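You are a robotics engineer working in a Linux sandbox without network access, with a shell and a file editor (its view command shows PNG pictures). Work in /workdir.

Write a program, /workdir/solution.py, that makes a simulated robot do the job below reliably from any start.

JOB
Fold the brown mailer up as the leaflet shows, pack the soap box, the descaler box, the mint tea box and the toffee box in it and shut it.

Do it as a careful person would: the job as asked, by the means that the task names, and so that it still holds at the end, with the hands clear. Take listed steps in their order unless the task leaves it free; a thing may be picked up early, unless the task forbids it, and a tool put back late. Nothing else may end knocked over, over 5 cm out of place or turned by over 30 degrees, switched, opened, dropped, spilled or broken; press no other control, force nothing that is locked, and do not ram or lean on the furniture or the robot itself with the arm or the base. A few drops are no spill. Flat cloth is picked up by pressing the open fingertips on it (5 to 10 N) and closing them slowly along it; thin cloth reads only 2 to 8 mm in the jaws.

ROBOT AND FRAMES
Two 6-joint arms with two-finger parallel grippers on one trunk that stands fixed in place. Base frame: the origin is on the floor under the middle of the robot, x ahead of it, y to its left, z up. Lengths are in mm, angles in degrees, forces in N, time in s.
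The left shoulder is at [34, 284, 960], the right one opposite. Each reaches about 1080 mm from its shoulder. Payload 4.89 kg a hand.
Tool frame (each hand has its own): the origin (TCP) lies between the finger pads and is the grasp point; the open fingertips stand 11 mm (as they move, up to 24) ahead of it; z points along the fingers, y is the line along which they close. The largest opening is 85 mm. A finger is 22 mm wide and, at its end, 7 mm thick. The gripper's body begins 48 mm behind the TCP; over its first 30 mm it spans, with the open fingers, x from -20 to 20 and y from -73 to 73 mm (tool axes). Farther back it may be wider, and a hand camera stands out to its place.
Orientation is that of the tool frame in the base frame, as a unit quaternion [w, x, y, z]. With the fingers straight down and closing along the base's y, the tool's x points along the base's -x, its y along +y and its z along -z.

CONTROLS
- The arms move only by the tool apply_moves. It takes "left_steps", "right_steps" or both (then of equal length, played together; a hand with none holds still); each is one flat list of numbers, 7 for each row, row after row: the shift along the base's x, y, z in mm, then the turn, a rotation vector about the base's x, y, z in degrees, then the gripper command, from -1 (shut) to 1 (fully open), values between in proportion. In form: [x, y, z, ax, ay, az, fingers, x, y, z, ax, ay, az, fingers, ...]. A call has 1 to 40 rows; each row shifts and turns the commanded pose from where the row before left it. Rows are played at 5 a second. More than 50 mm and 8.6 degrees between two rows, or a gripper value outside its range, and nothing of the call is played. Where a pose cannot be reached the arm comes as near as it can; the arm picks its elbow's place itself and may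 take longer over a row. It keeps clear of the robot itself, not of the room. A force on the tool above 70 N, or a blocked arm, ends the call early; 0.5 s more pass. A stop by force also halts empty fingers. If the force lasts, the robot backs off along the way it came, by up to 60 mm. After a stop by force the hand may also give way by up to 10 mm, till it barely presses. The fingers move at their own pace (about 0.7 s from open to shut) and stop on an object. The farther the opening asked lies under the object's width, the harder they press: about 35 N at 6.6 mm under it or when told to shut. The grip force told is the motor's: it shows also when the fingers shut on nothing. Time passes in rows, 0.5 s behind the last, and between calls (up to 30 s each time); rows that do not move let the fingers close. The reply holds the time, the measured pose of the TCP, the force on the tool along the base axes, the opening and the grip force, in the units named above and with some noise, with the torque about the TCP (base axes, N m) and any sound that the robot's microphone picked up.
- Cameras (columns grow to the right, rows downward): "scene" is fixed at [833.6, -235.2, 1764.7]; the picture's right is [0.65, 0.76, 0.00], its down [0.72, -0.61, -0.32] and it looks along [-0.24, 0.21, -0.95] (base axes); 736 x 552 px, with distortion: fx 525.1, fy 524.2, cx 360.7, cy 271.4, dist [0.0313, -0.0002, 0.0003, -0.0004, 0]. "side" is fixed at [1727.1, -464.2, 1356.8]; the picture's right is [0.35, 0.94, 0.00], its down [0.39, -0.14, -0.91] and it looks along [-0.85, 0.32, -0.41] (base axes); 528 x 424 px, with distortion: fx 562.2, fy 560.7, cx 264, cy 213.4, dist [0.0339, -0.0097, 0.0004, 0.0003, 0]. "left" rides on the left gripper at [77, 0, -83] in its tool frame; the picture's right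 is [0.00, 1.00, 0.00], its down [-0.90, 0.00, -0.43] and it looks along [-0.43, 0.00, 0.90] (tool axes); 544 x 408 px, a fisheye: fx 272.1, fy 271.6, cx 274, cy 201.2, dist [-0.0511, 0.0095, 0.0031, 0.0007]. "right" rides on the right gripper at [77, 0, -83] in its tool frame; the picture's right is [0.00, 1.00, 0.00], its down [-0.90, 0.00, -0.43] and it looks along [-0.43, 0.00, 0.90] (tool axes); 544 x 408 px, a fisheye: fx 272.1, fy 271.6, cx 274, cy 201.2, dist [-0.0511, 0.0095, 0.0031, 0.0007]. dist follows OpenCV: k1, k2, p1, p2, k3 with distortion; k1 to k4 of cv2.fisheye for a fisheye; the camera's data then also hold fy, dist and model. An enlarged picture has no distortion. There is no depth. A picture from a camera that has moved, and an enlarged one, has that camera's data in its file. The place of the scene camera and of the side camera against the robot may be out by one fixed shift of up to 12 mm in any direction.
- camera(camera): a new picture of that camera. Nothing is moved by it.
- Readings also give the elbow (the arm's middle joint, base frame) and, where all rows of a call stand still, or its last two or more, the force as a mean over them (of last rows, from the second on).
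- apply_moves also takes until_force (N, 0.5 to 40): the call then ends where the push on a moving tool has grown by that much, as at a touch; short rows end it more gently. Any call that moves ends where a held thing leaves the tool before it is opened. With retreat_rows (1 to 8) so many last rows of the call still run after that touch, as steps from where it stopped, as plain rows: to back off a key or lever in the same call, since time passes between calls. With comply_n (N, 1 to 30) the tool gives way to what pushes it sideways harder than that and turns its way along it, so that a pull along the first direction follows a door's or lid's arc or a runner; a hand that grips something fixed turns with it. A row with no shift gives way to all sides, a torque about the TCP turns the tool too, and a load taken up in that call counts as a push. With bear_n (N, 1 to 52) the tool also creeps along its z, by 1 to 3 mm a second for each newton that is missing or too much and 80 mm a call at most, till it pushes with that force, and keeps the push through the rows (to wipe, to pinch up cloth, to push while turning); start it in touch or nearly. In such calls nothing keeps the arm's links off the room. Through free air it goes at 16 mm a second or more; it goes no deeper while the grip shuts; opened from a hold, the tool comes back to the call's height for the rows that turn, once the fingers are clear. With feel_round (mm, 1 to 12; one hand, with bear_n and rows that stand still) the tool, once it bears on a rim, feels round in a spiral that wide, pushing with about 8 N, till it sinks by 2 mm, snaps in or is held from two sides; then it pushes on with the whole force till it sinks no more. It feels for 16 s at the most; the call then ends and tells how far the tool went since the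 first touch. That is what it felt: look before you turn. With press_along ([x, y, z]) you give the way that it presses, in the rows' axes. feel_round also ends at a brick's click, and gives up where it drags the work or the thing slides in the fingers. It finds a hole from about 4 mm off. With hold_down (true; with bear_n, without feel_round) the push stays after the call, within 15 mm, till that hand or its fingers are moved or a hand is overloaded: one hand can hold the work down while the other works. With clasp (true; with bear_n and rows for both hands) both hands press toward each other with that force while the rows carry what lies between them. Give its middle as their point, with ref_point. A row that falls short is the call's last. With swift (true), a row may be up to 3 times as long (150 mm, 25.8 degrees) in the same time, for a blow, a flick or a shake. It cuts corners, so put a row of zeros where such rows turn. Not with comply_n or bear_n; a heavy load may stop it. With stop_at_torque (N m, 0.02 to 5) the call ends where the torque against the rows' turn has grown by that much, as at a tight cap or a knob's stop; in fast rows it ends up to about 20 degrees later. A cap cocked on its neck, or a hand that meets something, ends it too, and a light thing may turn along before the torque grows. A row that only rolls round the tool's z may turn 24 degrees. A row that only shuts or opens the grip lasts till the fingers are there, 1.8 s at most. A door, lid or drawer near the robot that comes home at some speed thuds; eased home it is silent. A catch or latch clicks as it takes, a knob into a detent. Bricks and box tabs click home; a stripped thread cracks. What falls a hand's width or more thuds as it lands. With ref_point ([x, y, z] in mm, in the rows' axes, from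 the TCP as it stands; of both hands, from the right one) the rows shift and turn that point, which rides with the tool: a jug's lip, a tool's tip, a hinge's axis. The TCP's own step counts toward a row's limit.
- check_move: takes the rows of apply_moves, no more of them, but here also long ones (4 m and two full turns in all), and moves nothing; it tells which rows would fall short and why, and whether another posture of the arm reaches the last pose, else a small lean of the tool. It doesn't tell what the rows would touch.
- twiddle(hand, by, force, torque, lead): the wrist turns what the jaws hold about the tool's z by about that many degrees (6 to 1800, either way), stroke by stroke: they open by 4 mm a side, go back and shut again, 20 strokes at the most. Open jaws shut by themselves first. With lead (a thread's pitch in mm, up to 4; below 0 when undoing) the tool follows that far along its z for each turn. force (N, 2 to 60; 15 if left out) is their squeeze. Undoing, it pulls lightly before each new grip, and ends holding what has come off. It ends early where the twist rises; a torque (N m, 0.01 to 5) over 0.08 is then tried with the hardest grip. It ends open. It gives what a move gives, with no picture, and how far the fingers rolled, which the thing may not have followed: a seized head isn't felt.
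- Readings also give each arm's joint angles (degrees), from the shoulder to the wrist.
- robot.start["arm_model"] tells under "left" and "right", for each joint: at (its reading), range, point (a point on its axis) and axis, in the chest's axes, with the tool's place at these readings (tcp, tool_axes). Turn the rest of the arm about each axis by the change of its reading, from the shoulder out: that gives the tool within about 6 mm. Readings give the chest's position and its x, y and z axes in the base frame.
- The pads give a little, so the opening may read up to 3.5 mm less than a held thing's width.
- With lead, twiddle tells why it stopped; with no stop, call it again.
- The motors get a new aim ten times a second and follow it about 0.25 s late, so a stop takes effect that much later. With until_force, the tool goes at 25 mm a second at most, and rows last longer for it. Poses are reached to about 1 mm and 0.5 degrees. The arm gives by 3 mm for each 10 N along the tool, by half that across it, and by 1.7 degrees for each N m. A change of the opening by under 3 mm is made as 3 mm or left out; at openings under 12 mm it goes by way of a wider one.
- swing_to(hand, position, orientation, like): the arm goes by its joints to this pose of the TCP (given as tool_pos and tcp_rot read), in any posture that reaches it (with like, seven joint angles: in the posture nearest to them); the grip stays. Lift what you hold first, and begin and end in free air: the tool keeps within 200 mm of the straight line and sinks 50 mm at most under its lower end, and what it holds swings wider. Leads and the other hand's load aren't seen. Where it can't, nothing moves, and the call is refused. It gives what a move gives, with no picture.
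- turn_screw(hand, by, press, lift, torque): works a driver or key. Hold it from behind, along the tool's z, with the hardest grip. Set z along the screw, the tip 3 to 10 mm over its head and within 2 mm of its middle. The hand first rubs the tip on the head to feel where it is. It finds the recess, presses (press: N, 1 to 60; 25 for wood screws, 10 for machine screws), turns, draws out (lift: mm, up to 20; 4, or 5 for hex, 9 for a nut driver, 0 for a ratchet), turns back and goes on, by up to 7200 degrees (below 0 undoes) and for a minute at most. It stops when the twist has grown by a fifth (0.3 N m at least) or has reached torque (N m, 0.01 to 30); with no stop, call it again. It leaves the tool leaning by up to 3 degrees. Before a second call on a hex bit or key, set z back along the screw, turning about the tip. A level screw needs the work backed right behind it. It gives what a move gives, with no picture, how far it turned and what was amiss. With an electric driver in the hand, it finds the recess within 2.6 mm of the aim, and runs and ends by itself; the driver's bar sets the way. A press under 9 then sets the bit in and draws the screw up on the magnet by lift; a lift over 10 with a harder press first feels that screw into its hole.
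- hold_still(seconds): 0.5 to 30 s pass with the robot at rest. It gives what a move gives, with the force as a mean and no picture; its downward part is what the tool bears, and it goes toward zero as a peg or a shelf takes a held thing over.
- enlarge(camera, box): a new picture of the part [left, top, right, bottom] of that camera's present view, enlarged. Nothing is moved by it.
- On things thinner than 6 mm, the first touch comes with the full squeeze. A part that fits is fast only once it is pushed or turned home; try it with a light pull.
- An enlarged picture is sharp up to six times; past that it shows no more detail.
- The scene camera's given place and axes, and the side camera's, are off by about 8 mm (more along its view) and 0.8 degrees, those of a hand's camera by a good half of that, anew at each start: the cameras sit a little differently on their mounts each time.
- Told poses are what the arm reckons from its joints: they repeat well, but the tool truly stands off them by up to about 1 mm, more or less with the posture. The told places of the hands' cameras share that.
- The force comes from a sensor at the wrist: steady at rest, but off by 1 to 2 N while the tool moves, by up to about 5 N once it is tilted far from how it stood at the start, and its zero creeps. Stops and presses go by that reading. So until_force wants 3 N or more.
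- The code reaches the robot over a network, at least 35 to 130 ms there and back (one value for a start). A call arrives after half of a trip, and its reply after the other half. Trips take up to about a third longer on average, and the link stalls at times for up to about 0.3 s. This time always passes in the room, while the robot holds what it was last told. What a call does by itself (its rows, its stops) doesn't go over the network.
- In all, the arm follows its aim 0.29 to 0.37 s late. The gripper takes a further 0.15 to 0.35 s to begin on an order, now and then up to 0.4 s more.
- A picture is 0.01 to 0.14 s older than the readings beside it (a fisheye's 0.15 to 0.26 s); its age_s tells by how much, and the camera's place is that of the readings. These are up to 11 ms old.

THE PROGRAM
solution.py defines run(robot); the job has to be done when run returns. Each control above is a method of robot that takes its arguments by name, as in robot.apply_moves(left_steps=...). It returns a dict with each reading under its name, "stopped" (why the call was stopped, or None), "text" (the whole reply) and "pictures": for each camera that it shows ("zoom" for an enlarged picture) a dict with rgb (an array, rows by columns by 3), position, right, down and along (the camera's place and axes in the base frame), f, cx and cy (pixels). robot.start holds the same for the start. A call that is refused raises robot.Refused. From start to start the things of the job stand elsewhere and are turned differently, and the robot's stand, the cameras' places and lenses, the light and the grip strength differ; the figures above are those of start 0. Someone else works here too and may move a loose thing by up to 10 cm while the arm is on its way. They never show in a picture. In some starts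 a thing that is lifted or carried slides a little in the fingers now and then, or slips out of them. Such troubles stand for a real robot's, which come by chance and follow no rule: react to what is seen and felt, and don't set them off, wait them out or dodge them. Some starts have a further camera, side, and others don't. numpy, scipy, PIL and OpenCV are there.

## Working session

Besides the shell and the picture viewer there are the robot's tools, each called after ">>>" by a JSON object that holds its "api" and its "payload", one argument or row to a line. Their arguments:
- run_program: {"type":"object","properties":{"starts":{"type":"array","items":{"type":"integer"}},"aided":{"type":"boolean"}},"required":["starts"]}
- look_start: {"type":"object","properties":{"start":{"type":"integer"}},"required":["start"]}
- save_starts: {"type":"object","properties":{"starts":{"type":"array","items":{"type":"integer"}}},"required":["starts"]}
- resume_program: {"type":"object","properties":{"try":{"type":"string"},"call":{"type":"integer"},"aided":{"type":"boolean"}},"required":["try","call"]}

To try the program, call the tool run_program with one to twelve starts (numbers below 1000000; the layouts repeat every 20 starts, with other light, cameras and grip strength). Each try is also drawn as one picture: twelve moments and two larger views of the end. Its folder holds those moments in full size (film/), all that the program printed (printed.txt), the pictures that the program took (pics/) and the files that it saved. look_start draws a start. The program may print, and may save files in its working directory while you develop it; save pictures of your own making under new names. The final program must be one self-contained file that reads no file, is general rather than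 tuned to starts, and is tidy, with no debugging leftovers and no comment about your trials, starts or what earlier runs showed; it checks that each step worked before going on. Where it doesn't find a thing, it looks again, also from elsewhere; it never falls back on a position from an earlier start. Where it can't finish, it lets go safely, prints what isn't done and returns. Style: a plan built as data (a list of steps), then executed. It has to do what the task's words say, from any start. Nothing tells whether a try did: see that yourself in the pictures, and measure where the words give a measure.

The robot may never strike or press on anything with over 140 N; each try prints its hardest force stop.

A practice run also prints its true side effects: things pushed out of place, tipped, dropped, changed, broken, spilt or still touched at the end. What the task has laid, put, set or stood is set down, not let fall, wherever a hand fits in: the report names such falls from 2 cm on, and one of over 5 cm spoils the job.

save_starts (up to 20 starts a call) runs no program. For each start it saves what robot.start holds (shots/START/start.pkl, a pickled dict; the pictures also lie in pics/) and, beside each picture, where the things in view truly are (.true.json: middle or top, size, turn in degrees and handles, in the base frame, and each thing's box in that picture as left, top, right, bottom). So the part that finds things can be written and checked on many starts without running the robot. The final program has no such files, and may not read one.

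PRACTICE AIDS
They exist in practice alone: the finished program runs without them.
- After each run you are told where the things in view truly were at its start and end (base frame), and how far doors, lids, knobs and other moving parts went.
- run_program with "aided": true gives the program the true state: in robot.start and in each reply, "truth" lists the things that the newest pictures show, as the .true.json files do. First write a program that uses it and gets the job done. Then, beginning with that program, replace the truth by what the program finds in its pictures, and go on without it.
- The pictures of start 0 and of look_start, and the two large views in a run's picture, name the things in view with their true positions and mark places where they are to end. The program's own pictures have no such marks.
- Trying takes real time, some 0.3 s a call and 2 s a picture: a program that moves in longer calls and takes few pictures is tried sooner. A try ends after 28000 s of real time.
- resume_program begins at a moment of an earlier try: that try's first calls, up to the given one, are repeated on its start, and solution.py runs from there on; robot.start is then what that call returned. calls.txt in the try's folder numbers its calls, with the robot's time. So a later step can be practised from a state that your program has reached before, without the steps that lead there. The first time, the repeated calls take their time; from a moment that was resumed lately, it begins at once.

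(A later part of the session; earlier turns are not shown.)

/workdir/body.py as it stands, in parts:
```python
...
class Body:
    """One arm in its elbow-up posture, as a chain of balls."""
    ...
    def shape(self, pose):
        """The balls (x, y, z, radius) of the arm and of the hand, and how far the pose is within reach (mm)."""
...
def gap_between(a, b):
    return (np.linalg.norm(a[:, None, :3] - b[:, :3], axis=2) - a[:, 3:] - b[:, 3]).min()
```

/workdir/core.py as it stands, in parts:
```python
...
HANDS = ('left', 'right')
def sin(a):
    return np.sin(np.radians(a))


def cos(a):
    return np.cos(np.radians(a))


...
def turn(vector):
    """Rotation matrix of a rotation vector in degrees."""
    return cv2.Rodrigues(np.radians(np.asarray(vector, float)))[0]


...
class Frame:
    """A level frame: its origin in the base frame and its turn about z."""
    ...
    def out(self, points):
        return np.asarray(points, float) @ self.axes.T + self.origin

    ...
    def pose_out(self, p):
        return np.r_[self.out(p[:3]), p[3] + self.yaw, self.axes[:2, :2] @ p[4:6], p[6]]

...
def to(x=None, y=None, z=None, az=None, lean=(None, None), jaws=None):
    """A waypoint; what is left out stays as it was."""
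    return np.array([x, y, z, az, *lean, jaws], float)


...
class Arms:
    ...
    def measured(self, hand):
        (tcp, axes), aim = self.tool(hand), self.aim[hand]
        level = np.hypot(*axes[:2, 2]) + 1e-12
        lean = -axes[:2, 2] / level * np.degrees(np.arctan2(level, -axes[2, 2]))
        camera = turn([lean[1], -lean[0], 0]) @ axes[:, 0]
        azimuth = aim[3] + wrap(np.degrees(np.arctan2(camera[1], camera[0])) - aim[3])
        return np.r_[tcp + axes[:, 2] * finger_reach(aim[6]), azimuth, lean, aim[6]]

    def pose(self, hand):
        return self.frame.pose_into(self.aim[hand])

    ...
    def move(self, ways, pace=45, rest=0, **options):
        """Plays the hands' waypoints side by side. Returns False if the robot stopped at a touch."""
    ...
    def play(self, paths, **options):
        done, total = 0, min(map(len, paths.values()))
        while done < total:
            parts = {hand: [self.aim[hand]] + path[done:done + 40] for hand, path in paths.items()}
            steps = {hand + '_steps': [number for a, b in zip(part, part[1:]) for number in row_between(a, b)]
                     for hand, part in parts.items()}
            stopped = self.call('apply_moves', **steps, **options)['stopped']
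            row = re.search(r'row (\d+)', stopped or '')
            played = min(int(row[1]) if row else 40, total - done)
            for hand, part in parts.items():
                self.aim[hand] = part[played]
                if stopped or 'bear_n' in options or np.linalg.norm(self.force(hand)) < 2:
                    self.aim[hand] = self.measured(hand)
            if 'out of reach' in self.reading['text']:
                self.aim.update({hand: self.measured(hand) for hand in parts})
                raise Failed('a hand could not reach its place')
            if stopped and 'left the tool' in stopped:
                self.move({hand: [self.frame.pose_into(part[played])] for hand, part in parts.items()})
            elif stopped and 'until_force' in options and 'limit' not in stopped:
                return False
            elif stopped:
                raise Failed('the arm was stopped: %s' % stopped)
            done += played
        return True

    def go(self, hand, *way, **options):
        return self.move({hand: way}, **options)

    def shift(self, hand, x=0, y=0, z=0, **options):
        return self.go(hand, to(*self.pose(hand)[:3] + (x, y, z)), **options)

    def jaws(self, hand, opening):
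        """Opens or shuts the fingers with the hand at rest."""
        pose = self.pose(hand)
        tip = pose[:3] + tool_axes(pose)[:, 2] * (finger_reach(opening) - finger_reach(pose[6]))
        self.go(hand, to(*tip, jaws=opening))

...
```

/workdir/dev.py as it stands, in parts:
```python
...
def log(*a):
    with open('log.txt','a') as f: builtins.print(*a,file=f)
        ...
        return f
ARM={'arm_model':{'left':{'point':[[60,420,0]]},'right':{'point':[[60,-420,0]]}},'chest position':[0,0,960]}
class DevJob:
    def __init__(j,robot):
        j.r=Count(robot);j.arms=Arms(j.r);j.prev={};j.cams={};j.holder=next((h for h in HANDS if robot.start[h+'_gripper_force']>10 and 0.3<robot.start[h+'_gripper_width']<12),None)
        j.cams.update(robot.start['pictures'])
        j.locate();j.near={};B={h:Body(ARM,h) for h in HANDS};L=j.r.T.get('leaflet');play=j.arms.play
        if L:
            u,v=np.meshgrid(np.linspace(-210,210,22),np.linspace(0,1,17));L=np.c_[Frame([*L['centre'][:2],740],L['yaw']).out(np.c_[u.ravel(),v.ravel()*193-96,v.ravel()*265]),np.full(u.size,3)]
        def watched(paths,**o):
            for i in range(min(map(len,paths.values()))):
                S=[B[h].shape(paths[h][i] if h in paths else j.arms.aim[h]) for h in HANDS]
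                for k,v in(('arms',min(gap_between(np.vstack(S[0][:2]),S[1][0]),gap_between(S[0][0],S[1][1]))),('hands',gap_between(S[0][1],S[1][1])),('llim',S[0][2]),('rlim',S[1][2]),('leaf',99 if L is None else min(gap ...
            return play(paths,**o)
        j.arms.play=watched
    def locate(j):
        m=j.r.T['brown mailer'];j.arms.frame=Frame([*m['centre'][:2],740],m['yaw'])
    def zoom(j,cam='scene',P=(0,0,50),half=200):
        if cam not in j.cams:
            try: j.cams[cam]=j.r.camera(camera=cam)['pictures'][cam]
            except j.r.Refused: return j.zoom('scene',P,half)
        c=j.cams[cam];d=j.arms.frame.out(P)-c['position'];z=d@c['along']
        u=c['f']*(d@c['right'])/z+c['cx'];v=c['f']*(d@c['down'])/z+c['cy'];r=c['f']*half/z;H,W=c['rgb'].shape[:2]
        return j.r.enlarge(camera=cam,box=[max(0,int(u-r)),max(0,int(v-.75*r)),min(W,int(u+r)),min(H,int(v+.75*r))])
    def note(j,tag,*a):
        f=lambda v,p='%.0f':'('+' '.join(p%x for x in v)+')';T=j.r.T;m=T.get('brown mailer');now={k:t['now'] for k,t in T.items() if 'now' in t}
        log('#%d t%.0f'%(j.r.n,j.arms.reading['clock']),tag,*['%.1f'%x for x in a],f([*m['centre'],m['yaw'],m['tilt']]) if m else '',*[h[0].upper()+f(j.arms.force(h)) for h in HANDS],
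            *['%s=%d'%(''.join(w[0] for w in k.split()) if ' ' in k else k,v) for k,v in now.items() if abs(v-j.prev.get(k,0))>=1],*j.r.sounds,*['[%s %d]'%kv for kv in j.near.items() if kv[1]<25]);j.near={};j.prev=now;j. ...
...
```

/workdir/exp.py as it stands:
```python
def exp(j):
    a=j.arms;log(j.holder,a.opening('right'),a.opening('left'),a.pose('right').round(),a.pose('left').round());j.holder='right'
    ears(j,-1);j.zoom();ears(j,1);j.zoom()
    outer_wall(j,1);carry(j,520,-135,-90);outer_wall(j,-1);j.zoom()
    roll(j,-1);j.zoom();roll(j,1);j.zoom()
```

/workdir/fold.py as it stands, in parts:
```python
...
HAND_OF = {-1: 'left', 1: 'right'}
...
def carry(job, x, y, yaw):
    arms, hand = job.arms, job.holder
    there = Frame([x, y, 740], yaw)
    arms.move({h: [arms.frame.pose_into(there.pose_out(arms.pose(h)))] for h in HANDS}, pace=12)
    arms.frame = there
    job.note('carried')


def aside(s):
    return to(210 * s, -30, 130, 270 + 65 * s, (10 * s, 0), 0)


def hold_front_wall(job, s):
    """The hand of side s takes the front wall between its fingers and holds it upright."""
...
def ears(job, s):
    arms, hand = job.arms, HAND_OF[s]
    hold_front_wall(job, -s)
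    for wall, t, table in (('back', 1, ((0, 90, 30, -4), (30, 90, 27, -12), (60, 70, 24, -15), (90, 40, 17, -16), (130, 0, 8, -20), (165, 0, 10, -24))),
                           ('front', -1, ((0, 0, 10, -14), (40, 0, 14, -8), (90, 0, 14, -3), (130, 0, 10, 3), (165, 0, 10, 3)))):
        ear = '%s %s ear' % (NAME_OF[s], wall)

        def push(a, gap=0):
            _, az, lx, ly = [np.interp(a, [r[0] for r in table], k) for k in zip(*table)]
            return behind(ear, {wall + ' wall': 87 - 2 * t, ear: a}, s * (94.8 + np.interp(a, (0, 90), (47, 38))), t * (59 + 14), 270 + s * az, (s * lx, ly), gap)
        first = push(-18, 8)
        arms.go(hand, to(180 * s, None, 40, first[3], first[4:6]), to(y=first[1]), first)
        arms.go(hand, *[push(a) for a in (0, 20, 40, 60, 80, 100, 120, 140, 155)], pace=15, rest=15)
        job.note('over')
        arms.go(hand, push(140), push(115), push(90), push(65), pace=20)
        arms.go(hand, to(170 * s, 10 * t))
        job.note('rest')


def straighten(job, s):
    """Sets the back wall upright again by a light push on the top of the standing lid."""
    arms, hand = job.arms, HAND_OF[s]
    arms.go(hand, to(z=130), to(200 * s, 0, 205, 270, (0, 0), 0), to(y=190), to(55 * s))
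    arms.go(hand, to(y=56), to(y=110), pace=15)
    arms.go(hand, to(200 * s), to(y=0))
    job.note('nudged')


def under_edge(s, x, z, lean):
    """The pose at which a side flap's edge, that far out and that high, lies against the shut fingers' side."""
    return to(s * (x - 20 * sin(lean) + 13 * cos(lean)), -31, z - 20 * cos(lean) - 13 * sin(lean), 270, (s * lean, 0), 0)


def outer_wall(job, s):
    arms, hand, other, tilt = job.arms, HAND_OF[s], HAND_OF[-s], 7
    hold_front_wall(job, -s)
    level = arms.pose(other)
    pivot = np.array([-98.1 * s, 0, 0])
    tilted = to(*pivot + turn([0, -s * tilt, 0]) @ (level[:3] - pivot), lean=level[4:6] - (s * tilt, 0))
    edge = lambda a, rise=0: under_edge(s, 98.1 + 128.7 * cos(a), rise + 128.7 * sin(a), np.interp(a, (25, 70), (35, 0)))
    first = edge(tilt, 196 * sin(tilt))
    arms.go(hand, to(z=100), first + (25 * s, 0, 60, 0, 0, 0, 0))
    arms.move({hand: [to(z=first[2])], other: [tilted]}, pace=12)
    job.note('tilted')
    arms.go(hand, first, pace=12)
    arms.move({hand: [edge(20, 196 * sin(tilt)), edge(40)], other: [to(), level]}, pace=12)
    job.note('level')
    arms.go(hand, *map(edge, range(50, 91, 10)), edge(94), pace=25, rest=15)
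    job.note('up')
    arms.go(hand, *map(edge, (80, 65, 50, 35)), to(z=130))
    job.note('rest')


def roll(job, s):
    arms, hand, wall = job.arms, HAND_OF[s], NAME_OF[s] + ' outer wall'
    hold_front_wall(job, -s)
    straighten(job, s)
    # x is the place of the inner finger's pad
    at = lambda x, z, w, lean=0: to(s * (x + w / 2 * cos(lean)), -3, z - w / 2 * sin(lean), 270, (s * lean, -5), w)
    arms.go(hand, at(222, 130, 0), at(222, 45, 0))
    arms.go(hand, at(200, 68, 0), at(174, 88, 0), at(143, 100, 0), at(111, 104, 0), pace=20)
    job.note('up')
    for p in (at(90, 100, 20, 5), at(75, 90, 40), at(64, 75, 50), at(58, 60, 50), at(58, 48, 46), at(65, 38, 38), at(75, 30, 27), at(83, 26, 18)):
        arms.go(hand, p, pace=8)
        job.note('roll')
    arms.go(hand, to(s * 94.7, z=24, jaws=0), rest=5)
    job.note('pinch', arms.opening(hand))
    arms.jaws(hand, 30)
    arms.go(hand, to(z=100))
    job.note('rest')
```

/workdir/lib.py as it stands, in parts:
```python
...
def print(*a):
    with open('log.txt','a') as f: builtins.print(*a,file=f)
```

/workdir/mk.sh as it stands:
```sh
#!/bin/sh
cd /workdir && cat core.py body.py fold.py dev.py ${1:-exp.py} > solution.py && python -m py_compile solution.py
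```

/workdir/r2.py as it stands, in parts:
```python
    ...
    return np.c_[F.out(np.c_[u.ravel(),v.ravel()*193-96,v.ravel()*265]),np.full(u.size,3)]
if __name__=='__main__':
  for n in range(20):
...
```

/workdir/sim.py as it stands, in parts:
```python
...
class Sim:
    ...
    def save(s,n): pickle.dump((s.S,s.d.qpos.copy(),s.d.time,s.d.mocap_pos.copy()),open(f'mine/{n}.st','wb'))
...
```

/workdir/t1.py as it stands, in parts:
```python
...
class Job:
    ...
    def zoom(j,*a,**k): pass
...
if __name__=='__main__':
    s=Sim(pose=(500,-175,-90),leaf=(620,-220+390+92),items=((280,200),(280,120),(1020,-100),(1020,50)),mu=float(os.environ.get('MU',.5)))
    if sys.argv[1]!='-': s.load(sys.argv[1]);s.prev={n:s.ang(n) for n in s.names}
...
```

```bash
cd /workdir && python - <<'E'
s=open('fold.py').read()
a=s.index("def straighten");b=s.index("def under_edge")
s=s[:a]+'''def straighten(job, s):
    """Sets the back wall upright again by a light push on a wing of the standing lid."""
    arms, hand = job.arms, HAND_OF[s]
    arms.go(hand, to(z=135), to(185 * s, 0, 135, 270 + 90 * s, (15 * s, 0), 0), to(y=145), to(126 * s))
    arms.go(hand, to(y=62), to(y=100), pace=15)
    arms.go(hand, to(185 * s), to(y=0))
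    job.note('nudged')


'''+s[b:]
a=s.index("def outer_wall");b=s.index("def roll")
s=s[:a]+'''def outer_wall(job, s, tilt):
    arms, hand, other = job.arms, HAND_OF[s], HAND_OF[-s]
    hold_front_wall(job, -s)
    level = arms.pose(other)
    pivot = np.array([-98.1 * s, 0, 0])
    tilted = lambda t: to(*pivot + turn([0, -s * t, 0]) @ (level[:3] - pivot), lean=level[4:6] - (s * t, 0))
    edge = lambda a, t=0: under_edge(s, 196.2 * cos(t) - 98.1 + 125.7 * cos(a), 196.2 * sin(t) + 125.7 * sin(a), np.interp(a, (20, 70), (35, 0)))
    first = edge(tilt - 4, tilt)
    arms.go(hand, to(z=130), to(first[0] + 25 * s, first[1], 130, first[3], first[4:6], 0))
    arms.go(other, *map(tilted, np.linspace(0, tilt, 5)), pace=12)
    job.note('tilted')
    arms.go(hand, to(z=first[2]), first, pace=25)
    steps = np.linspace([tilt, tilt], [45, 0], 6)
    arms.move({hand: [edge(a, t) for a, t in steps], other: [tilted(t) for a, t in steps]}, pace=12)
    job.note('level')
    arms.go(hand, *map(edge, range(50, 91, 10)), edge(94), pace=25, rest=15)
    job.note('up')
    arms.go(hand, *map(edge, (80, 65, 50, 38)), to(z=130))
    job.note('rest')


'''+s[b:]
open('fold.py','w').write(s)
s=open('dev.py').read()
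s=s.replace("L=j.r.T.get('leaflet');","L=j.r.T.get('leaflet') or LEAF;").replace("class DevJob:","LEAF={'centre':[562,314],'yaw':5}\nclass DevJob:")
open('dev.py','w').write(s)
E
cat > dry.py <<'E'
"""kinematic dry run: clearances per stage for working poses"""
import sys
for fn in('core.py','body.py','fold.py'): exec(compile(open(fn).read(),fn,'exec'))
ARM={'arm_model':{'left':{'point':[[60,420,0]]},'right':{'point':[[60,-420,0]]}},'chest position':[0,0,960]}
B={h:Body(ARM,h) for h in HANDS}
class Dry(Arms):
    def __init__(s): s.frame=Frame();s.aim={HAND_OF[k]:aside(k) for k in(-1,1)};s.rec=[]
    def play(s,paths,**o):
        for i in range(min(map(len,paths.values()))):
            for h in paths: s.aim[h]=paths[h][i]
            r=np.array([s.aim[h] for h in HANDS])
            if not s.rec or np.abs((r-s.rec[-1])*[1,1,1,1,4,4,0]).max()>14: s.rec.append(r)
        return 'until_force' not in o
    def tip(s,h): return s.aim[h][:3]
    def opening(s,h): return 3
class J:
    def __init__(j): j.arms=Dry();j.holder=None
    def note(j,*a):pass
    def locate(j):pass
def record(stages):
    j=J();out={}
    for st in stages: j.arms.rec=[];exec(st);out[st]=j.arms.rec
    return out
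def clear(rec,x,edge,D,yaw=-90,foot=385):
    F=Frame([x,edge+D,740],yaw);u,v=np.meshgrid(np.linspace(350,980,33),np.linspace(0,1,17));L=np.c_[u.ravel(),edge+foot+v.ravel()*193,740+v.ravel()*265,np.full(u.size,3)];m=[]
    for r in rec:
        S=[B[h].shape(F.pose_out(p)) for h,p in zip(HANDS,r)]
        m.append([min(gap_between(np.vstack(S[0][:2]),S[1][0]),gap_between(S[0][0],S[1][1])),gap_between(S[0][1],S[1][1]),S[0][2],S[1][2],gap_between(np.vstack(S[0][:2]),L),np.linalg.norm(S[1][0][-5,:2]-B['right'].foot[:2])-260])
    return ' '.join('%s%d'%(k,v) for k,v in zip(('A','H','l','r','F','b'),np.min(m,0)) if v<25)
if __name__=='__main__':
    R=record(sys.argv[1].split(';'));P=eval(sys.argv[2])
    print(' '*22,*['%-17s'%str(p).replace(' ','') for p in P])
    for k,rec in R.items(): print('%-22s'%k[:22],*['%-17s'%clear(rec,*p) for p in P])
E
python dry.py 'front_wall(j);raise_lid(j);back_wall(j);ears(j,-1);ears(j,1);outer_wall(j,1,0);outer_wall(j,-1,22);roll(j,-1);roll(j,1)' '[(x,e,45) for e in(-380,-176) for x in(520,560,600,640)]'
```

```text
                       (520,-380,45)     (560,-380,45)     (600,-380,45)     (640,-380,45)     (520,-176,45)     (560,-176,45)     (600,-176,45)     (640,-176,45)    
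front_wall(j)          b-79              b-41              b-2                                 b-41              b-9               b24                                
raise_lid(j)                                                                                                                                                          
back_wall(j)           F18               F18               F19               F19                                                   r22               r-15             
ears(j,-1)             F-21              F-22              F-21              F-20              F-9               F-7               F-6               F-5              
ears(j,1)                                                                                                                                                             
outer_wall(j,1,0)                                                                                                                                                     
outer_wall(j,-1,22)    F-31              F-31              F-31              F-29              F-7               F-7               F-6               F-6              
roll(j,-1)                                                                   l-5 F-21                                                                                 
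roll(j,1)                                                                                                                                                             
```

```bash
cd /workdir && python dry.py 'ears(j,-1);ears(j,1);outer_wall(j,1,0);outer_wall(j,-1,26);roll(j,-1);roll(j,1)' '[(x,e,45,y) for e in(-380,-176) for x,y in((480,-115),(520,-115),(520,-110),(480,-125))]'
```

```text
                       (480,-380,45,-115) (520,-380,45,-115) (520,-380,45,-110) (480,-380,45,-125) (480,-176,45,-115) (520,-176,45,-115) (520,-176,45,-110) (480,-176,45,-125)
ears(j,-1)             F-5               F-4               F-13              F14 b9            F10               F11               F6                b3               
ears(j,1)              b-76              b-37              b-19              b-104             b-28              b2                b2                b-58             
outer_wall(j,1,0)                                                            b1                b-30              b7                                  b-98             
outer_wall(j,-1,26)    F22               F24               F16               b-17              b1                                                    b-37             
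roll(j,-1)             l9                l-19 F-11         l1 F12            l-30 F-4                                                                                 
roll(j,1)                                                                    b10                                                                     b3               
```

```bash
cd /workdir && python - <<'E'
s=open('fold.py').read()
s=s.replace("""    for wall, t, table in (('back', 1, ((0, 90, 30, -4), (30, 90, 27, -12), (60, 70, 24, -15), (90, 40, 17, -16), (130, 0, 8, -20), (165, 0, 10, -24))),
                           ('front', -1, ((0, 0, 10, -14), (40, 0, 14, -8), (90, 0, 14, -3), (130, 0, 10, 3), (165, 0, 10, 3)))):""",
"""    for wall, t, table in (('back', 1, ((0, 90, 22, 0, 34), (30, 90, 22, -8, 28), (60, 70, 22, -15, 16), (90, 40, 17, -16, 14), (130, 0, 8, -20, 14), (165, 0, 10, -24, 14))),
                           ('front', -1, ((0, 0, 8, -14, 14), (40, 0, 12, -8, 14), (90, 0, 14, -3, 14), (130, 0, 10, 3, 14), (165, 0, 10, 3, 14)))):""")
s=s.replace("_, az, lx, ly = [np","_, az, lx, ly, height = [np").replace("t * (59 + 14), 270 + s * az","t * (59 + height), 270 + s * az")
s=s.replace("to(180 * s, None, 40, first[3], first[4:6]), to(y=first[1]), first)","to(172 * s, None, None, first[3], first[4:6]), to(y=first[1], z=60), first)")
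s=s.replace("270, (s * lean, 0), 0)\n\n\ndef outer","270, (s * lean, lean / 3), 0)\n\n\ndef outer").replace("np.interp(a, (20, 70), (35, 0)))","np.interp(a, (5, 65), (35, 0)))")
open('fold.py','w').write(s)
E
python dry.py 'ears(j,-1);ears(j,1);outer_wall(j,1,0);outer_wall(j,-1,25);roll(j,-1);roll(j,1)' '[(x,e,D) for e in(-380,-176) for x,D in((560,45),(600,45),(600,60))]'
sed -i 's/pose=(500,-175,-90)/pose=(580,-175,-90)/; s/pad=1.0/pad=0.7/' t1.py sim.py
python t1.py - a 'front_wall(j);raise_lid(j);back_wall(j)' | tail -2 && python t1.py a b 'ears(j,-1);ears(j,1)' && python t1.py b c 'outer_wall(j,1,0);outer_wall(j,-1,25)' &&  python t1.py c d 'roll(j,-1);roll(j,1)'
```

```text
                       (560,-380,45)     (600,-380,45)     (600,-380,60)     (560,-176,45)     (600,-176,45)     (600,-176,60)    
ears(j,-1)             F3                F3                F-8               F10               F10               F0               
ears(j,1)                                                                                                                         
outer_wall(j,1,0)                                                                                                                 
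outer_wall(j,-1,25)                                                                                                               
roll(j,-1)                                                                                                                        
roll(j,1)                                                                                                                         
over  t=70 (575 -176 -91) bw=146 lbe=-17 rbe=-17 | L>liw:40 R+coupler>lid:1 R+back>bw:2 R>bw:16 | lleaf=14 Rcou~lid=1 Rcam~tf=9
rest  t=76 (574 -176 -91) bw=85 lbe=-2 rbe=-2 | R>bw:7 L>liw:40 R+back>bw:0 R+coupler>lid:0 | lleaf=14 Rcou~lid=4
held  t=82 (574 -176 -91) fw=90 bw=83 | R>fw:70 | 
over  t=93 (575 -177 -91) bw=76 lbe=151 lwt=1 | R>fw:83 L_block>llw:8 L-back>lbe:21 L>lbe:1 | lleaf=25 Lblo~llw=-2 Lpal~llw=9 Lcou~llw=7 Llin~llw=7
rest  t=97 (574 -177 -91) lbe=86 | R>fw:70 L>lbe:1 L-back>lbe:0 | lleaf=-4
over  t=107 (574 -177 -91) lfe=155 | R>fw:75 L>lfe:1 L-back>lfe:1 L-link>lfe:3 | lleaf=2
rest  t=110 (574 -177 -91) lfe=88 | R>fw:71 L-back>lfe:1 | 
held  t=120 (574 -177 -91)  | R>fw:70 L>fw:70 | 
over  t=131 (575 -176 -91) rbe=151 | L>fw:80 R+link>rlw:0 R+back>rbe:1 R_block>rlw:7 R>rbe:2 | Rblo~rlw=-2 Rpal~rlw=10 Rcou~rlw=9 Rlin~rlw=-1
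rest  t=135 (574 -177 -91) rbe=86 | L>fw:71 R>rbe:1 R+back>rbe:0 | 
over  t=145 (574 -176 -91) rfe=154 | L>fw:83 R>rfe:1 R+back>rfe:2 R+link>rfe:3 | 
rest  t=148 (574 -176 -91) rfe=88 | L>fw:73 R>rfe:0 R+back>rfe:0 | 
tilted  t=152 (574 -176 -91)  | L>fw:70 | 
level  t=157 (574 -176 -91) row=37 rwt=9 riw=8 | L>fw:71 R+back>riw:1 | 
up  t=162 (574 -176 -91) rfe=89 rbe=89 row=88 | L>fw:70 R+back>riw:1 | 
rest  t=165 (574 -176 -91) rfe=88 rbe=86 row=45 rwt=2 riw=2 | L>fw:70 R+back>riw:0 | 
held  t=174 (574 -176 -91)  | L>fw:70 R>fw:70 | 
tilted  t=178 (574 -186 -91)  | R>fw:70 | 
level  t=182 (574 -176 -91) low=37 lwt=8 liw=8 | R>fw:75 L-back>liw:1 | 
up  t=187 (574 -176 -91) lfe=90 lbe=89 low=88 | R>fw:76 L-back>liw:1 | 
rest  t=189 (574 -176 -91) lfe=88 lbe=86 low=45 lwt=2 liw=2 | R>fw:70 L-back>liw:0 | 
nudged  t=198 (574 -176 -91) bw=85 lid=2 | R>fw:72 L-back>llw:1 | 
up  t=204 (574 -176 -91) lfe=89 lbe=89 low=86 lwt=6 liw=5 | R>fw:72 L-back>liw:1 | 
roll  t=205 (574 -177 -91) low=90 lwt=15 liw=11 | R>fw:70 L-back>liw:2 | 
roll  t=206 (574 -177 -91) lwt=39 | R>fw:73 L-back>liw:2 L>liw:2 | 
roll  t=208 (574 -177 -91) lwt=66 | R>fw:70 L>liw:2 | 
roll  t=209 (574 -177 -91) lwt=87 | R>fw:70 L>liw:2 | 
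roll  t=210 (574 -177 -91) lwt=102 | R>fw:70 L>liw:2 | 
roll  t=211 (574 -176 -91) liw=31 | R>fw:70 L>liw:2 | 
roll  t=212 (574 -176 -91) lwt=105 liw=49 | R>fw:71 L>liw:2 | 
roll  t=213 (574 -176 -91) liw=61 | R>fw:70 L>liw:2 | 
pinch 8.7 t=215 (574 -176 -91) lwt=90 liw=90 | R>fw:70 L>low:35 L>liw:36 | 
rest  t=217 (574 -176 -91)  | R>fw:70 | 
held  t=226 (574 -176 -91)  | R>fw:70 L>fw:70 | 
nudged  t=233 (574 -176 -91) bw=87 rlw=2 | L>fw:73 R+back>rlw:1 | 
up  t=239 (574 -176 -91) rfe=89 rbe=89 row=86 rwt=6 riw=5 | L>fw:75 R+back>riw:1 | 
roll  t=241 (574 -176 -91) row=90 rwt=15 riw=11 | L>fw:70 R+back>riw:2 | 
roll  t=242 (574 -176 -91) rwt=39 | L>fw:70 R+back>riw:2 R>riw:2 | 
roll  t=243 (574 -176 -91) rwt=65 | L>fw:70 R>riw:2 | 
roll  t=244 (574 -176 -91) rwt=87 | L>fw:70 R>riw:2 | 
roll  t=245 (574 -176 -91) rwt=103 | L>fw:70 R>riw:2 | 
roll  t=246 (574 -176 -91) rwt=106 riw=28 | L>fw:70 R>riw:2 | 
roll  t=248 (574 -177 -91) rwt=108 riw=45 | L>fw:74 R>riw:2 | 
roll  t=248 (574 -177 -91) riw=59 | L>fw:70 R>riw:2 | 
pinch 8.7 t=250 (574 -176 -91) rwt=90 riw=90 | L>fw:70 R>row:36 R>riw:37 | 
rest  t=252 (574 -176 -91)  | L>fw:70 | 
```

```bash
cd /workdir && python - <<'E'
s=open('fold.py').read()
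s=s.replace("((0, 90, 22, 0, 34), (30, 90, 22, -8, 28), (60, 70, 22, -15, 16)","((0, 90, 26, 0, 32), (30, 90, 25, -10, 28), (60, 70, 23, -15, 16)")
s=s.replace("arms.go(hand, to(170 * s, 10 * t))","arms.go(hand, to(145 * s, 15 * t), to(160 * s, 10 * t, 50, lean=(8 * s, -12)))")
open('fold.py','w').write(s)
E
python t1.py a b 'ears(j,-1);ears(j,1)' | head -5
cat > exp.py <<'E'
def exp(j):
    a=j.arms;log(j.holder)
    carry(j,580,-195,-90);outer_wall(j,-1,25);j.zoom()
    roll(j,-1);j.zoom();hold_front_wall(j,-1);carry(j,580,-130,-90);roll(j,1);j.zoom()
E
./mk.sh; tail -3 runs/022*/calls.txt
```

```text
held  t=82 (574 -176 -91) fw=90 bw=83 | R>fw:70 | 
over  t=93 (575 -176 -91) bw=76 lbe=151 | R>fw:80 L-back>lbe:1 L>lbe:1 | lleaf=14 Lblo~llw=-1
rest  t=97 (574 -176 -91) lbe=86 | R>fw:72 L>lbe:1 L-back>lbe:0 | lleaf=12
over  t=108 (574 -176 -91) lfe=155 | R>fw:88 L>lfe:1 L-back>lfe:2 L-link>lfe:2 | 
rest  t=111 (574 -176 -91) lfe=88 | R>fw:78 L>lfe:1 L-back>lfe:0 | 
87 224.4 s apply_moves
88 226.6 s apply_moves
89 230.1 s apply_moves
```

>>> {"api": "resume_program", "payload": {
  "try": "022_start0",
  "call": 88,
  "aided": true
}}

```text
start 0: the program ran to its end; ended at 321 s after 48 calls; force stops 0; side effects: welcome front is still touched; picture: runs/023_start0/film.png
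truly, at the start (base frame, mm): brown mailer middle [632.0, -95.0, 741.0], turned -5.0 degrees; soap box middle [433.0, 116.0, 749.0], turned 87.0 degrees; brown mailer inside top [632.0, -91.0, 743.0], turned -5.0 degrees; descaler box middle [303.0, 104.0, 748.0], turned 34.0 degrees; mint tea box middle [987.0, -96.0, 749.0], turned 14.0 degrees; toffee box middle [829.0, 18.0, 748.0], turned -130.0 degrees; leaflet middle [562.0, 314.0, 873.0], turned 5.0 degrees; brown mailer tuck flap middle [657.0, 166.0, 741.0], turned to -0.0 degrees (shut 90.0, open 0.0); brown mailer left lid wing middle [540.0, 93.0, 741.0], turned to 0.0 degrees (shut 90.0, open 0.0); brown mailer front wall middle [623.0, -184.0, 741.0], turned to 0.0 degrees (shut 90.0, open 0.0); brown mailer right front ear middle [744.0, -194.0, 741.0], turned to -0.0 degrees (shut 90.0, open 0.0); brown mailer lid middle [649.0, 82.0, 741.0], turned to -0.0 degrees (shut 90.0, open 0.0); brown mailer left front ear middle [503.0, -171.0, 741.0], turned to -0.0 degrees (shut 90.0, open 0.0); brown mailer left back ear middle [519.0, 4.0, 741.0], turned to 0.0 degrees (shut 90.0, open 0.0); brown mailer back wall middle [640.0, -6.0, 741.0], turned to -0.0 degrees (shut 90.0, open 0.0); brown mailer right outer wall middle [760.0, -107.0, 741.0], turned to -0.0 degrees (shut 90.0, open 0.0)
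truly, at the end (base frame, mm): brown mailer middle [579.0, -130.0, 742.0], turned -90.0 degrees; soap box middle [433.0, 116.0, 749.0], turned 87.0 degrees; brown mailer inside top [583.0, -130.0, 744.0], turned -90.0 degrees; descaler box middle [303.0, 104.0, 748.0], turned 34.0 degrees; mint tea box middle [987.0, -96.0, 749.0], turned 14.0 degrees; toffee box middle [836.0, 16.0, 748.0], turned -121.0 degrees; brown mailer left front ear middle [546.0, -34.0, 772.0], turned to 86.8 degrees (shut 90.0, open 0.0); brown mailer right inner wall middle [580.0, -240.0, 813.0], turned to 43.2 degrees (shut 90.0, open 0.0); brown mailer front wall middle [520.0, -130.0, 773.0], turned to 89.4 degrees (shut 90.0, open 0.0); brown mailer left inner wall middle [580.0, -15.0, 811.0], turned to 40.0 degrees (shut 90.0, open 0.0); brown mailer right lid wing middle [652.0, -240.0, 860.0], turned to 1.4 degrees (shut 90.0, open 0.0); brown mailer right wall top middle [580.0, -266.0, 793.0], turned to 52.0 degrees (shut 90.0, open 0.0); brown mailer left outer wall middle [579.0, -11.0, 764.0], turned to 46.1 degrees (shut 90.0, open 0.0); brown mailer left wall top middle [580.0, 10.0, 790.0], turned to 55.4 degrees (shut 90.0, open 0.0); brown mailer right front ear middle [546.0, -227.0, 772.0], turned to 86.8 degrees (shut 90.0, open 0.0); brown mailer right back ear middle [616.0, -228.0, 774.0], turned to 83.6 degrees (shut 90.0, open 0.0)
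truly, parts that move: brown mailer tuck flap turns from 90 (shut) to 0 (open) degrees: -0 at the start, -0 to -0 on the way, -0 at the end; brown mailer left lid wing turns from 90 (shut) to 0 (open) degrees: 0 at the start, 0 to 1.5 on the way, 1.5 at the end; brown mailer front wall turns from 90 (shut) to 0 (open) degrees: 0 at the start, 0 to 90.1 on the way, 89.4 at the end; brown mailer right front ear turns from 90 (shut) to 0 (open) degrees: -0 at the start, -9.5 to 153.6 on the way, 86.8 at the end; brown mailer lid turns from 90 (shut) to 0 (open) degrees: -0 at the start, -0 to 1.4 on the way, 1.4 at the end; brown mailer left front ear turns from 90 (shut) to 0 (open) degrees: -0 at the start, -9.5 to 153.9 on the way, 86.8 at the end; brown mailer left back ear turns from 90 (shut) to 0 (open) degrees: 0 at the start, -8.6 to 149.1 on the way, 84.2 at the end; brown mailer back wall turns from 90 (shut) to 0 (open) degrees: -0 at the start, -0 to 85.1 on the way, 83.5 at the end
```

```bash
cd /workdir && cat runs/023*/log.txt; ls runs/023*/pics | grep png; tail -1 runs/023*/calls.txt
```

```text
right
#1 t229 carried (580 -195 742 -90 0) L(-0 -0 -1) R(-0 -1 -0) rfe=86 fw=89 row=46 rwt=1 rbe=83 riw=1 bw=76 llw=1
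#3 t234 tilted (580 -202 774 -90 27) L(1 -1 -1) R(1 -1 -1) fw=80 lfe=86
#5 t237 level (580 -196 742 -90 0) L(-2 -1 -0) R(2 0 -1) fw=89 liw=10 lwt=11 low=34
#6 t242 up (580 -196 742 -90 0) L(-1 -0 -0) R(1 -1 -1) liw=6 lwt=6 lfe=89 low=88
#7 t244 rest (580 -196 742 -90 0) L(0 -1 -1) R(0 -0 -0) liw=1 lwt=1
#12 t254 nudged (580 -195 742 -90 0) L(0 -1 -1) R(0 0 -1) bw=84 lid=1
#14 t260 up (580 -195 742 -90 0) L(-1 -0 -1) R(1 -0 -1) liw=3 lwt=3 low=87
#15 t261 roll (580 -196 742 -90 0) L(-2 -1 -1) R(2 -0 -1) liw=10 lwt=13 low=90 lbe=90
#16 t263 roll (581 -196 742 -90 0) L(-1 -1 2) R(1 -0 -1) liw=13 lwt=34
#17 t264 roll (581 -196 742 -90 0) L(-1 0 2) R(1 -0 -2) lwt=62
#18 t265 roll (581 -196 742 -90 0) L(-1 0 2) R(1 -0 -2) liw=11 lwt=86
#19 t267 roll (581 -196 742 -90 0) L(-1 -1 2) R(1 0 -2) liw=24 lwt=91
#20 t269 roll (580 -195 742 -90 0) L(1 -0 2) R(-0 0 -2) liw=37 lwt=95
#21 t270 roll (580 -195 742 -90 0) L(1 -1 2) R(-1 1 -2) liw=53 lwt=98
#22 t272 roll (580 -195 742 -90 0) L(3 -2 7) R(-3 0 -3) liw=63
#23 t274 pinch 19.2 (580 -195 741 -90 0) L(5 -2 11) R(-4 1 -3) liw=72 lwt=91
#25 t277 rest (580 -195 742 -90 0) L(-0 -0 -0) R(-0 -0 -0) liw=40 lwt=55 lfe=86 low=51 lbe=84
#30 t288 held (581 -195 742 -90 0) L(-1 -1 -0) R(-1 -0 -1) bw=82 low=46
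#31 t290 carried (579 -131 742 -90 1) L(-0 -1 -1) R(-0 -0 -1)
#34 t298 nudged (579 -130 742 -90 0) L(-0 -0 -0) R(-0 -0 -0) bw=83
#36 t304 up (579 -130 742 -90 0) L(-1 -1 -0) R(0 -1 -1) rfe=89 row=87 rwt=3 riw=3
#37 t305 roll (579 -129 742 -90 0) L(-2 -1 -0) R(2 -1 -1) row=90 rwt=13 riw=11
#38 t306 roll (579 -130 742 -90 0) L(-1 -1 -1) R(0 -2 3) rwt=33 rbe=90 riw=13
#39 t308 roll (579 -130 742 -90 0) L(-2 -1 -1) R(1 0 2) rwt=60
#40 t309 roll (579 -130 742 -90 0) L(-1 -1 -1) R(0 -0 3) rwt=70 riw=26
#41 t311 roll (579 -130 742 -90 0) L(-1 -0 -1) R(0 -0 1) rwt=80 riw=35
#42 t313 roll (579 -130 742 -90 0) L(0 -1 -1) R(-1 -0 2) rwt=88 riw=44
#43 t314 roll (579 -131 742 -90 0) L(1 -0 -1) R(-2 0 1) rwt=92 riw=61
#44 t316 roll (579 -131 742 -90 0) L(3 -0 -1) R(-5 -1 4) riw=69
#45 t318 pinch 18.4 (579 -132 741 -90 0) L(5 1 -1) R(-6 -2 10) rwt=85 riw=80
#47 t321 rest (579 -130 742 -90 1) L(-0 -1 -1) R(-1 -0 -1) rfe=86 rwt=52 rbe=83 riw=43
127_scene.png
128_zoom.png
147_zoom.png
172_zoom.png
136 320.9 s enlarge
```

```bash
cd /workdir && cat > exp.py <<'E'
def exp(j):
    a=j.arms;s=-1;j.note('start',*a.tip('left'),a.opening('left'),a.reading['left_gripper_force']);log(a.reading['text'][:1500])
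    j.r.camera(camera='right');j.r.camera(camera='left');j.zoom('scene',(-90,0,20),70);j.zoom('side',(-90,0,40),90)
    a.aim['left'][6]=0;a.aim['left']=a.measured('left')
    for k in range(3):
        a.shift('left',z=2);j.note('lift',*a.tip('left'),a.opening('left'))
    for l in(4,8,12):
        a.go('left',to(lean=(s*l,-5)));j.note('lean',*a.tip('left'),a.opening('left'))
    j.r.camera(camera='right')
E
./mk.sh
```

```text
(no output)
```

>>> {"api": "resume_program", "payload": {
  "try": "023_start0",
  "call": 111,
  "aided": true
}}

```text
start 0: the program ran to its end; ended at 282 s after 13 calls; force stops 0; side effects: welcome front is still touched; welcome left side is still touched; welcome left inner is still touched; picture: runs/024_start0/film.png
truly, at the start (base frame, mm): brown mailer middle [632.0, -95.0, 741.0], turned -5.0 degrees; soap box middle [433.0, 116.0, 749.0], turned 87.0 degrees; brown mailer inside top [632.0, -91.0, 743.0], turned -5.0 degrees; descaler box middle [303.0, 104.0, 748.0], turned 34.0 degrees; mint tea box middle [987.0, -96.0, 749.0], turned 14.0 degrees; toffee box middle [829.0, 18.0, 748.0], turned -130.0 degrees; leaflet middle [562.0, 314.0, 873.0], turned 5.0 degrees; brown mailer tuck flap middle [657.0, 166.0, 741.0], turned to -0.0 degrees (shut 90.0, open 0.0); brown mailer left lid wing middle [540.0, 93.0, 741.0], turned to 0.0 degrees (shut 90.0, open 0.0); brown mailer front wall middle [623.0, -184.0, 741.0], turned to 0.0 degrees (shut 90.0, open 0.0); brown mailer right front ear middle [744.0, -194.0, 741.0], turned to -0.0 degrees (shut 90.0, open 0.0); brown mailer lid middle [649.0, 82.0, 741.0], turned to -0.0 degrees (shut 90.0, open 0.0); brown mailer left front ear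 middle [503.0, -171.0, 741.0], turned to -0.0 degrees (shut 90.0, open 0.0); brown mailer left back ear middle [519.0, 4.0, 741.0], turned to 0.0 degrees (shut 90.0, open 0.0); brown mailer back wall middle [640.0, -6.0, 741.0], turned to -0.0 degrees (shut 90.0, open 0.0); brown mailer right outer wall middle [760.0, -107.0, 741.0], turned to -0.0 degrees (shut 90.0, open 0.0)
truly, at the end (base frame, mm): brown mailer middle [580.0, -195.0, 743.0], turned -90.0 degrees; soap box middle [433.0, 116.0, 749.0], turned 87.0 degrees; brown mailer inside top [584.0, -195.0, 744.0], turned -90.0 degrees; descaler box middle [303.0, 104.0, 748.0], turned 34.0 degrees; mint tea box middle [987.0, -96.0, 749.0], turned 14.0 degrees; toffee box middle [836.0, 16.0, 748.0], turned -121.0 degrees; brown mailer left wall top middle [580.0, -98.0, 804.0], turned to 66.7 degrees (shut 90.0, open 0.0); brown mailer left inner wall middle [580.0, -105.0, 775.0], turned to 107.1 degrees (shut 90.0, open 0.0); brown mailer left outer wall middle [580.0, -96.0, 772.0], turned to 89.6 degrees (shut 90.0, open 0.0); brown mailer left back ear middle [615.0, -99.0, 773.0], turned to 89.5 degrees (shut 90.0, open 0.0); brown mailer right front ear middle [548.0, -291.0, 773.0], turned to 86.5 degrees (shut 90.0, open 0.0); brown mailer front wall middle [521.0, -194.0, 773.0], turned to 90.2 degrees (shut 90.0, open 0.0); brown mailer right outer wall middle [581.0, -314.0, 766.0], turned to 45.0 degrees (shut 90.0, open 0.0); brown mailer right wall top middle [581.0, -338.0, 791.0], turned to 1.3 degrees (shut 90.0, open 0.0); brown mailer left lid wing middle [646.0, -83.0, 860.0], turned to 1.4 degrees (shut 90.0, open 0.0); brown mailer right back ear middle [616.0, -292.0, 775.0],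 turned to 83.5 degrees (shut 90.0, open 0.0)
truly, parts that move: brown mailer tuck flap turns from 90 (shut) to 0 (open) degrees: -0 at the start, -0 to -0 on the way, -0 at the end; brown mailer left lid wing turns from 90 (shut) to 0 (open) degrees: 0 at the start, 0 to 1.5 on the way, 1.4 at the end; brown mailer front wall turns from 90 (shut) to 0 (open) degrees: 0 at the start, 0 to 90.2 on the way, 90.2 at the end; brown mailer right front ear turns from 90 (shut) to 0 (open) degrees: -0 at the start, -0 to 86.8 on the way, 86.5 at the end; brown mailer lid turns from 90 (shut) to 0 (open) degrees: -0 at the start, -0 to 1.4 on the way, 1.4 at the end; brown mailer left front ear turns from 90 (shut) to 0 (open) degrees: -0 at the start, -0 to 90.1 on the way, 89.5 at the end; brown mailer left back ear turns from 90 (shut) to 0 (open) degrees: 0 at the start, 0 to 90.3 on the way, 89.5 at the end; brown mailer back wall turns from 90 (shut) to 0 (open) degrees: -0 at the start, -0 to 85.1 on the way, 84.8 at the end
```

```bash
cd /workdir && cat runs/024*/log.txt; ls runs/024*/pics | grep png; cat > mon.py <<'E'
import sys,glob
from PIL import Image
import numpy as np
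fs=sum([sorted(glob.glob(a)) for a in sys.argv[3:]],[]);cols=int(sys.argv[1]);w=int(sys.argv[2]);h=w*3//4
im=Image.new('RGB',(cols*w,h*(-(-len(fs)//cols))))
for i,f in enumerate(fs): im.paste(Image.open(f).convert('RGB').resize((w,h),Image.LANCZOS),(i%cols*w,i//cols*h))
im.save('mine/m.png');print([f.split('/')[-1] for f in fs])
E
python mon.py 3 500 'runs/024*/pics/*[tm].png'
```

```text
#0 t274 start -91.3 -2.8 29.1 19.2 33.1 (580 -195 741 -90 0) L(5 -2 11) R(-4 1 -3) lwt=91 liw=72 low=89 lfe=89 lbe=89 rfe=86 fw=90 row=45 rwt=1 llw=1
clock: 273.7
left_tool_pos: [575.0, -103.3, 793.3]
left_tcp_rot: [0.045, -0.001, 0.999, -0.009]
left_force: [-1.9, -4.9, 11.3]
left_mean force: [-1.88, -5.41, 11.41]
left_moment: [-0.66, 0.03, 0.04]
left_gripper_width: 19.2
left_gripper_force: 33.1
left_joint angles: [35.7, 43.8, 0.0, 84.0, 132.6, 92.1, 35.7]
left_elbow: [295.1, 242.8, 1267.1]
right_tool_pos: [521.3, -261.5, 797.6]
right_tcp_rot: [0.073, -0.703, 0.704, 0.076]
right_force: [1.1, 4.0, -3.1]
right_mean force: [0.89, 4.01, -3.07]
right_moment: [-0.08, 0.0, 0.0]
right_gripper_width: 2.8
right_gripper_force: 30.0
right_joint angles: [-3.3, 18.9, 0.0, 127.4, 145.5, 78.0, -93.2]
right_elbow: [198.0, -421.0, 1361.9]
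left joints allow a turn about the tool's z of: [210.0, -140.0]
chest position: [-0.1, -0.2, 960.1]
chest axes: [[1.0, 0.0, 0.0002], [0.0, 1.0, 0.0], [-0.0002, 0.0, 1.0]]
#7 t275 lift -91.5 -2.8 29.3 19.2 (580 -194 741 -90 0) L(6 -1 7) R(-4 1 -3) liw=73 rbe=83
#8 t276 lift -91.6 -3.4 29.5 19.2 (580 -194 741 -90 0) L(6 -1 4) R(-6 1 -3)
#9 t277 lift -92.5 -2.9 30.3 18.8 (580 -193 742 -90 0) L(5 -1 2) R(-6 1 -3) lwt=88 liw=75
#10 t279 lean -93.3 -3.2 30.7 14.8 (580 -194 742 -90 0) L(4 1 2) R(-4 -0 -2) lwt=76 liw=94
#11 t281 lean -94.2 -3.2 30.9 12.4 (580 -195 742 -90 0) L(3 -1 4) R(-4 1 0) lwt=70 liw=105
#12 t282 lean -94.0 -2.9 31.2 13.2 (580 -195 743 -90 1) L(7 1 6) R(-6 -0 3) lwt=66 liw=107
147_right.png
148_left.png
149_scene.png
150_zoom.png
151_side.png
152_zoom.png
159_right.png
['147_right.png', '148_left.png', '150_zoom.png', '152_zoom.png', '159_right.png']
```

View /workdir/mine/m.png

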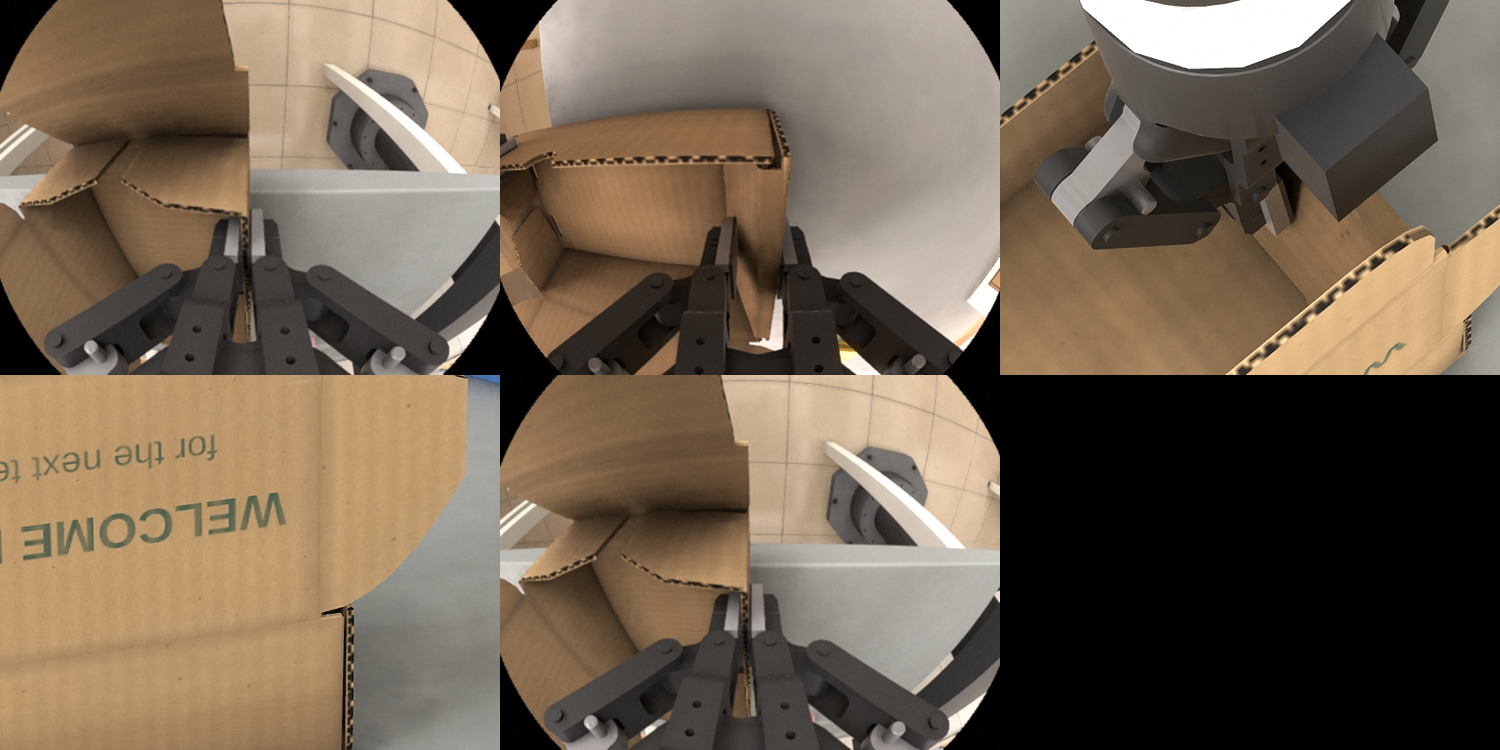

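```bash
cd /workdir && cat > exp.py <<'E'
def exp(j):
    a=j.arms;s=-1;h='left';n=lambda t:j.note(t,*a.tip(h),a.opening(h));n('start')
    at = lambda x, z, w, lean=0: to(s * (x + w / 2 * cos(lean)), -3, z - w / 2 * sin(lean), 270, (s * lean, -5), w)
    a.go(h,at(68,20,34,-3),pace=8);n('a')
    a.go(h,at(72,14,34,-7),pace=8);n('b')
    for p in(at(77,15,28,-6),at(82,17,22,-4),at(86,19,16,-2),at(90,21,10,0)):
        a.go(h,p,pace=8);n('c')
    a.go(h,to(s*94.7,jaws=0),rest=3);n('pinch');j.r.camera(camera=h)
    a.shift(h,z=-4,pace=2);n('down')
    a.jaws(h,14);n('loose')
    a.jaws(h,30);n('open');j.r.camera(camera=h)
E
./mk.sh
```

```text
(no output)
```

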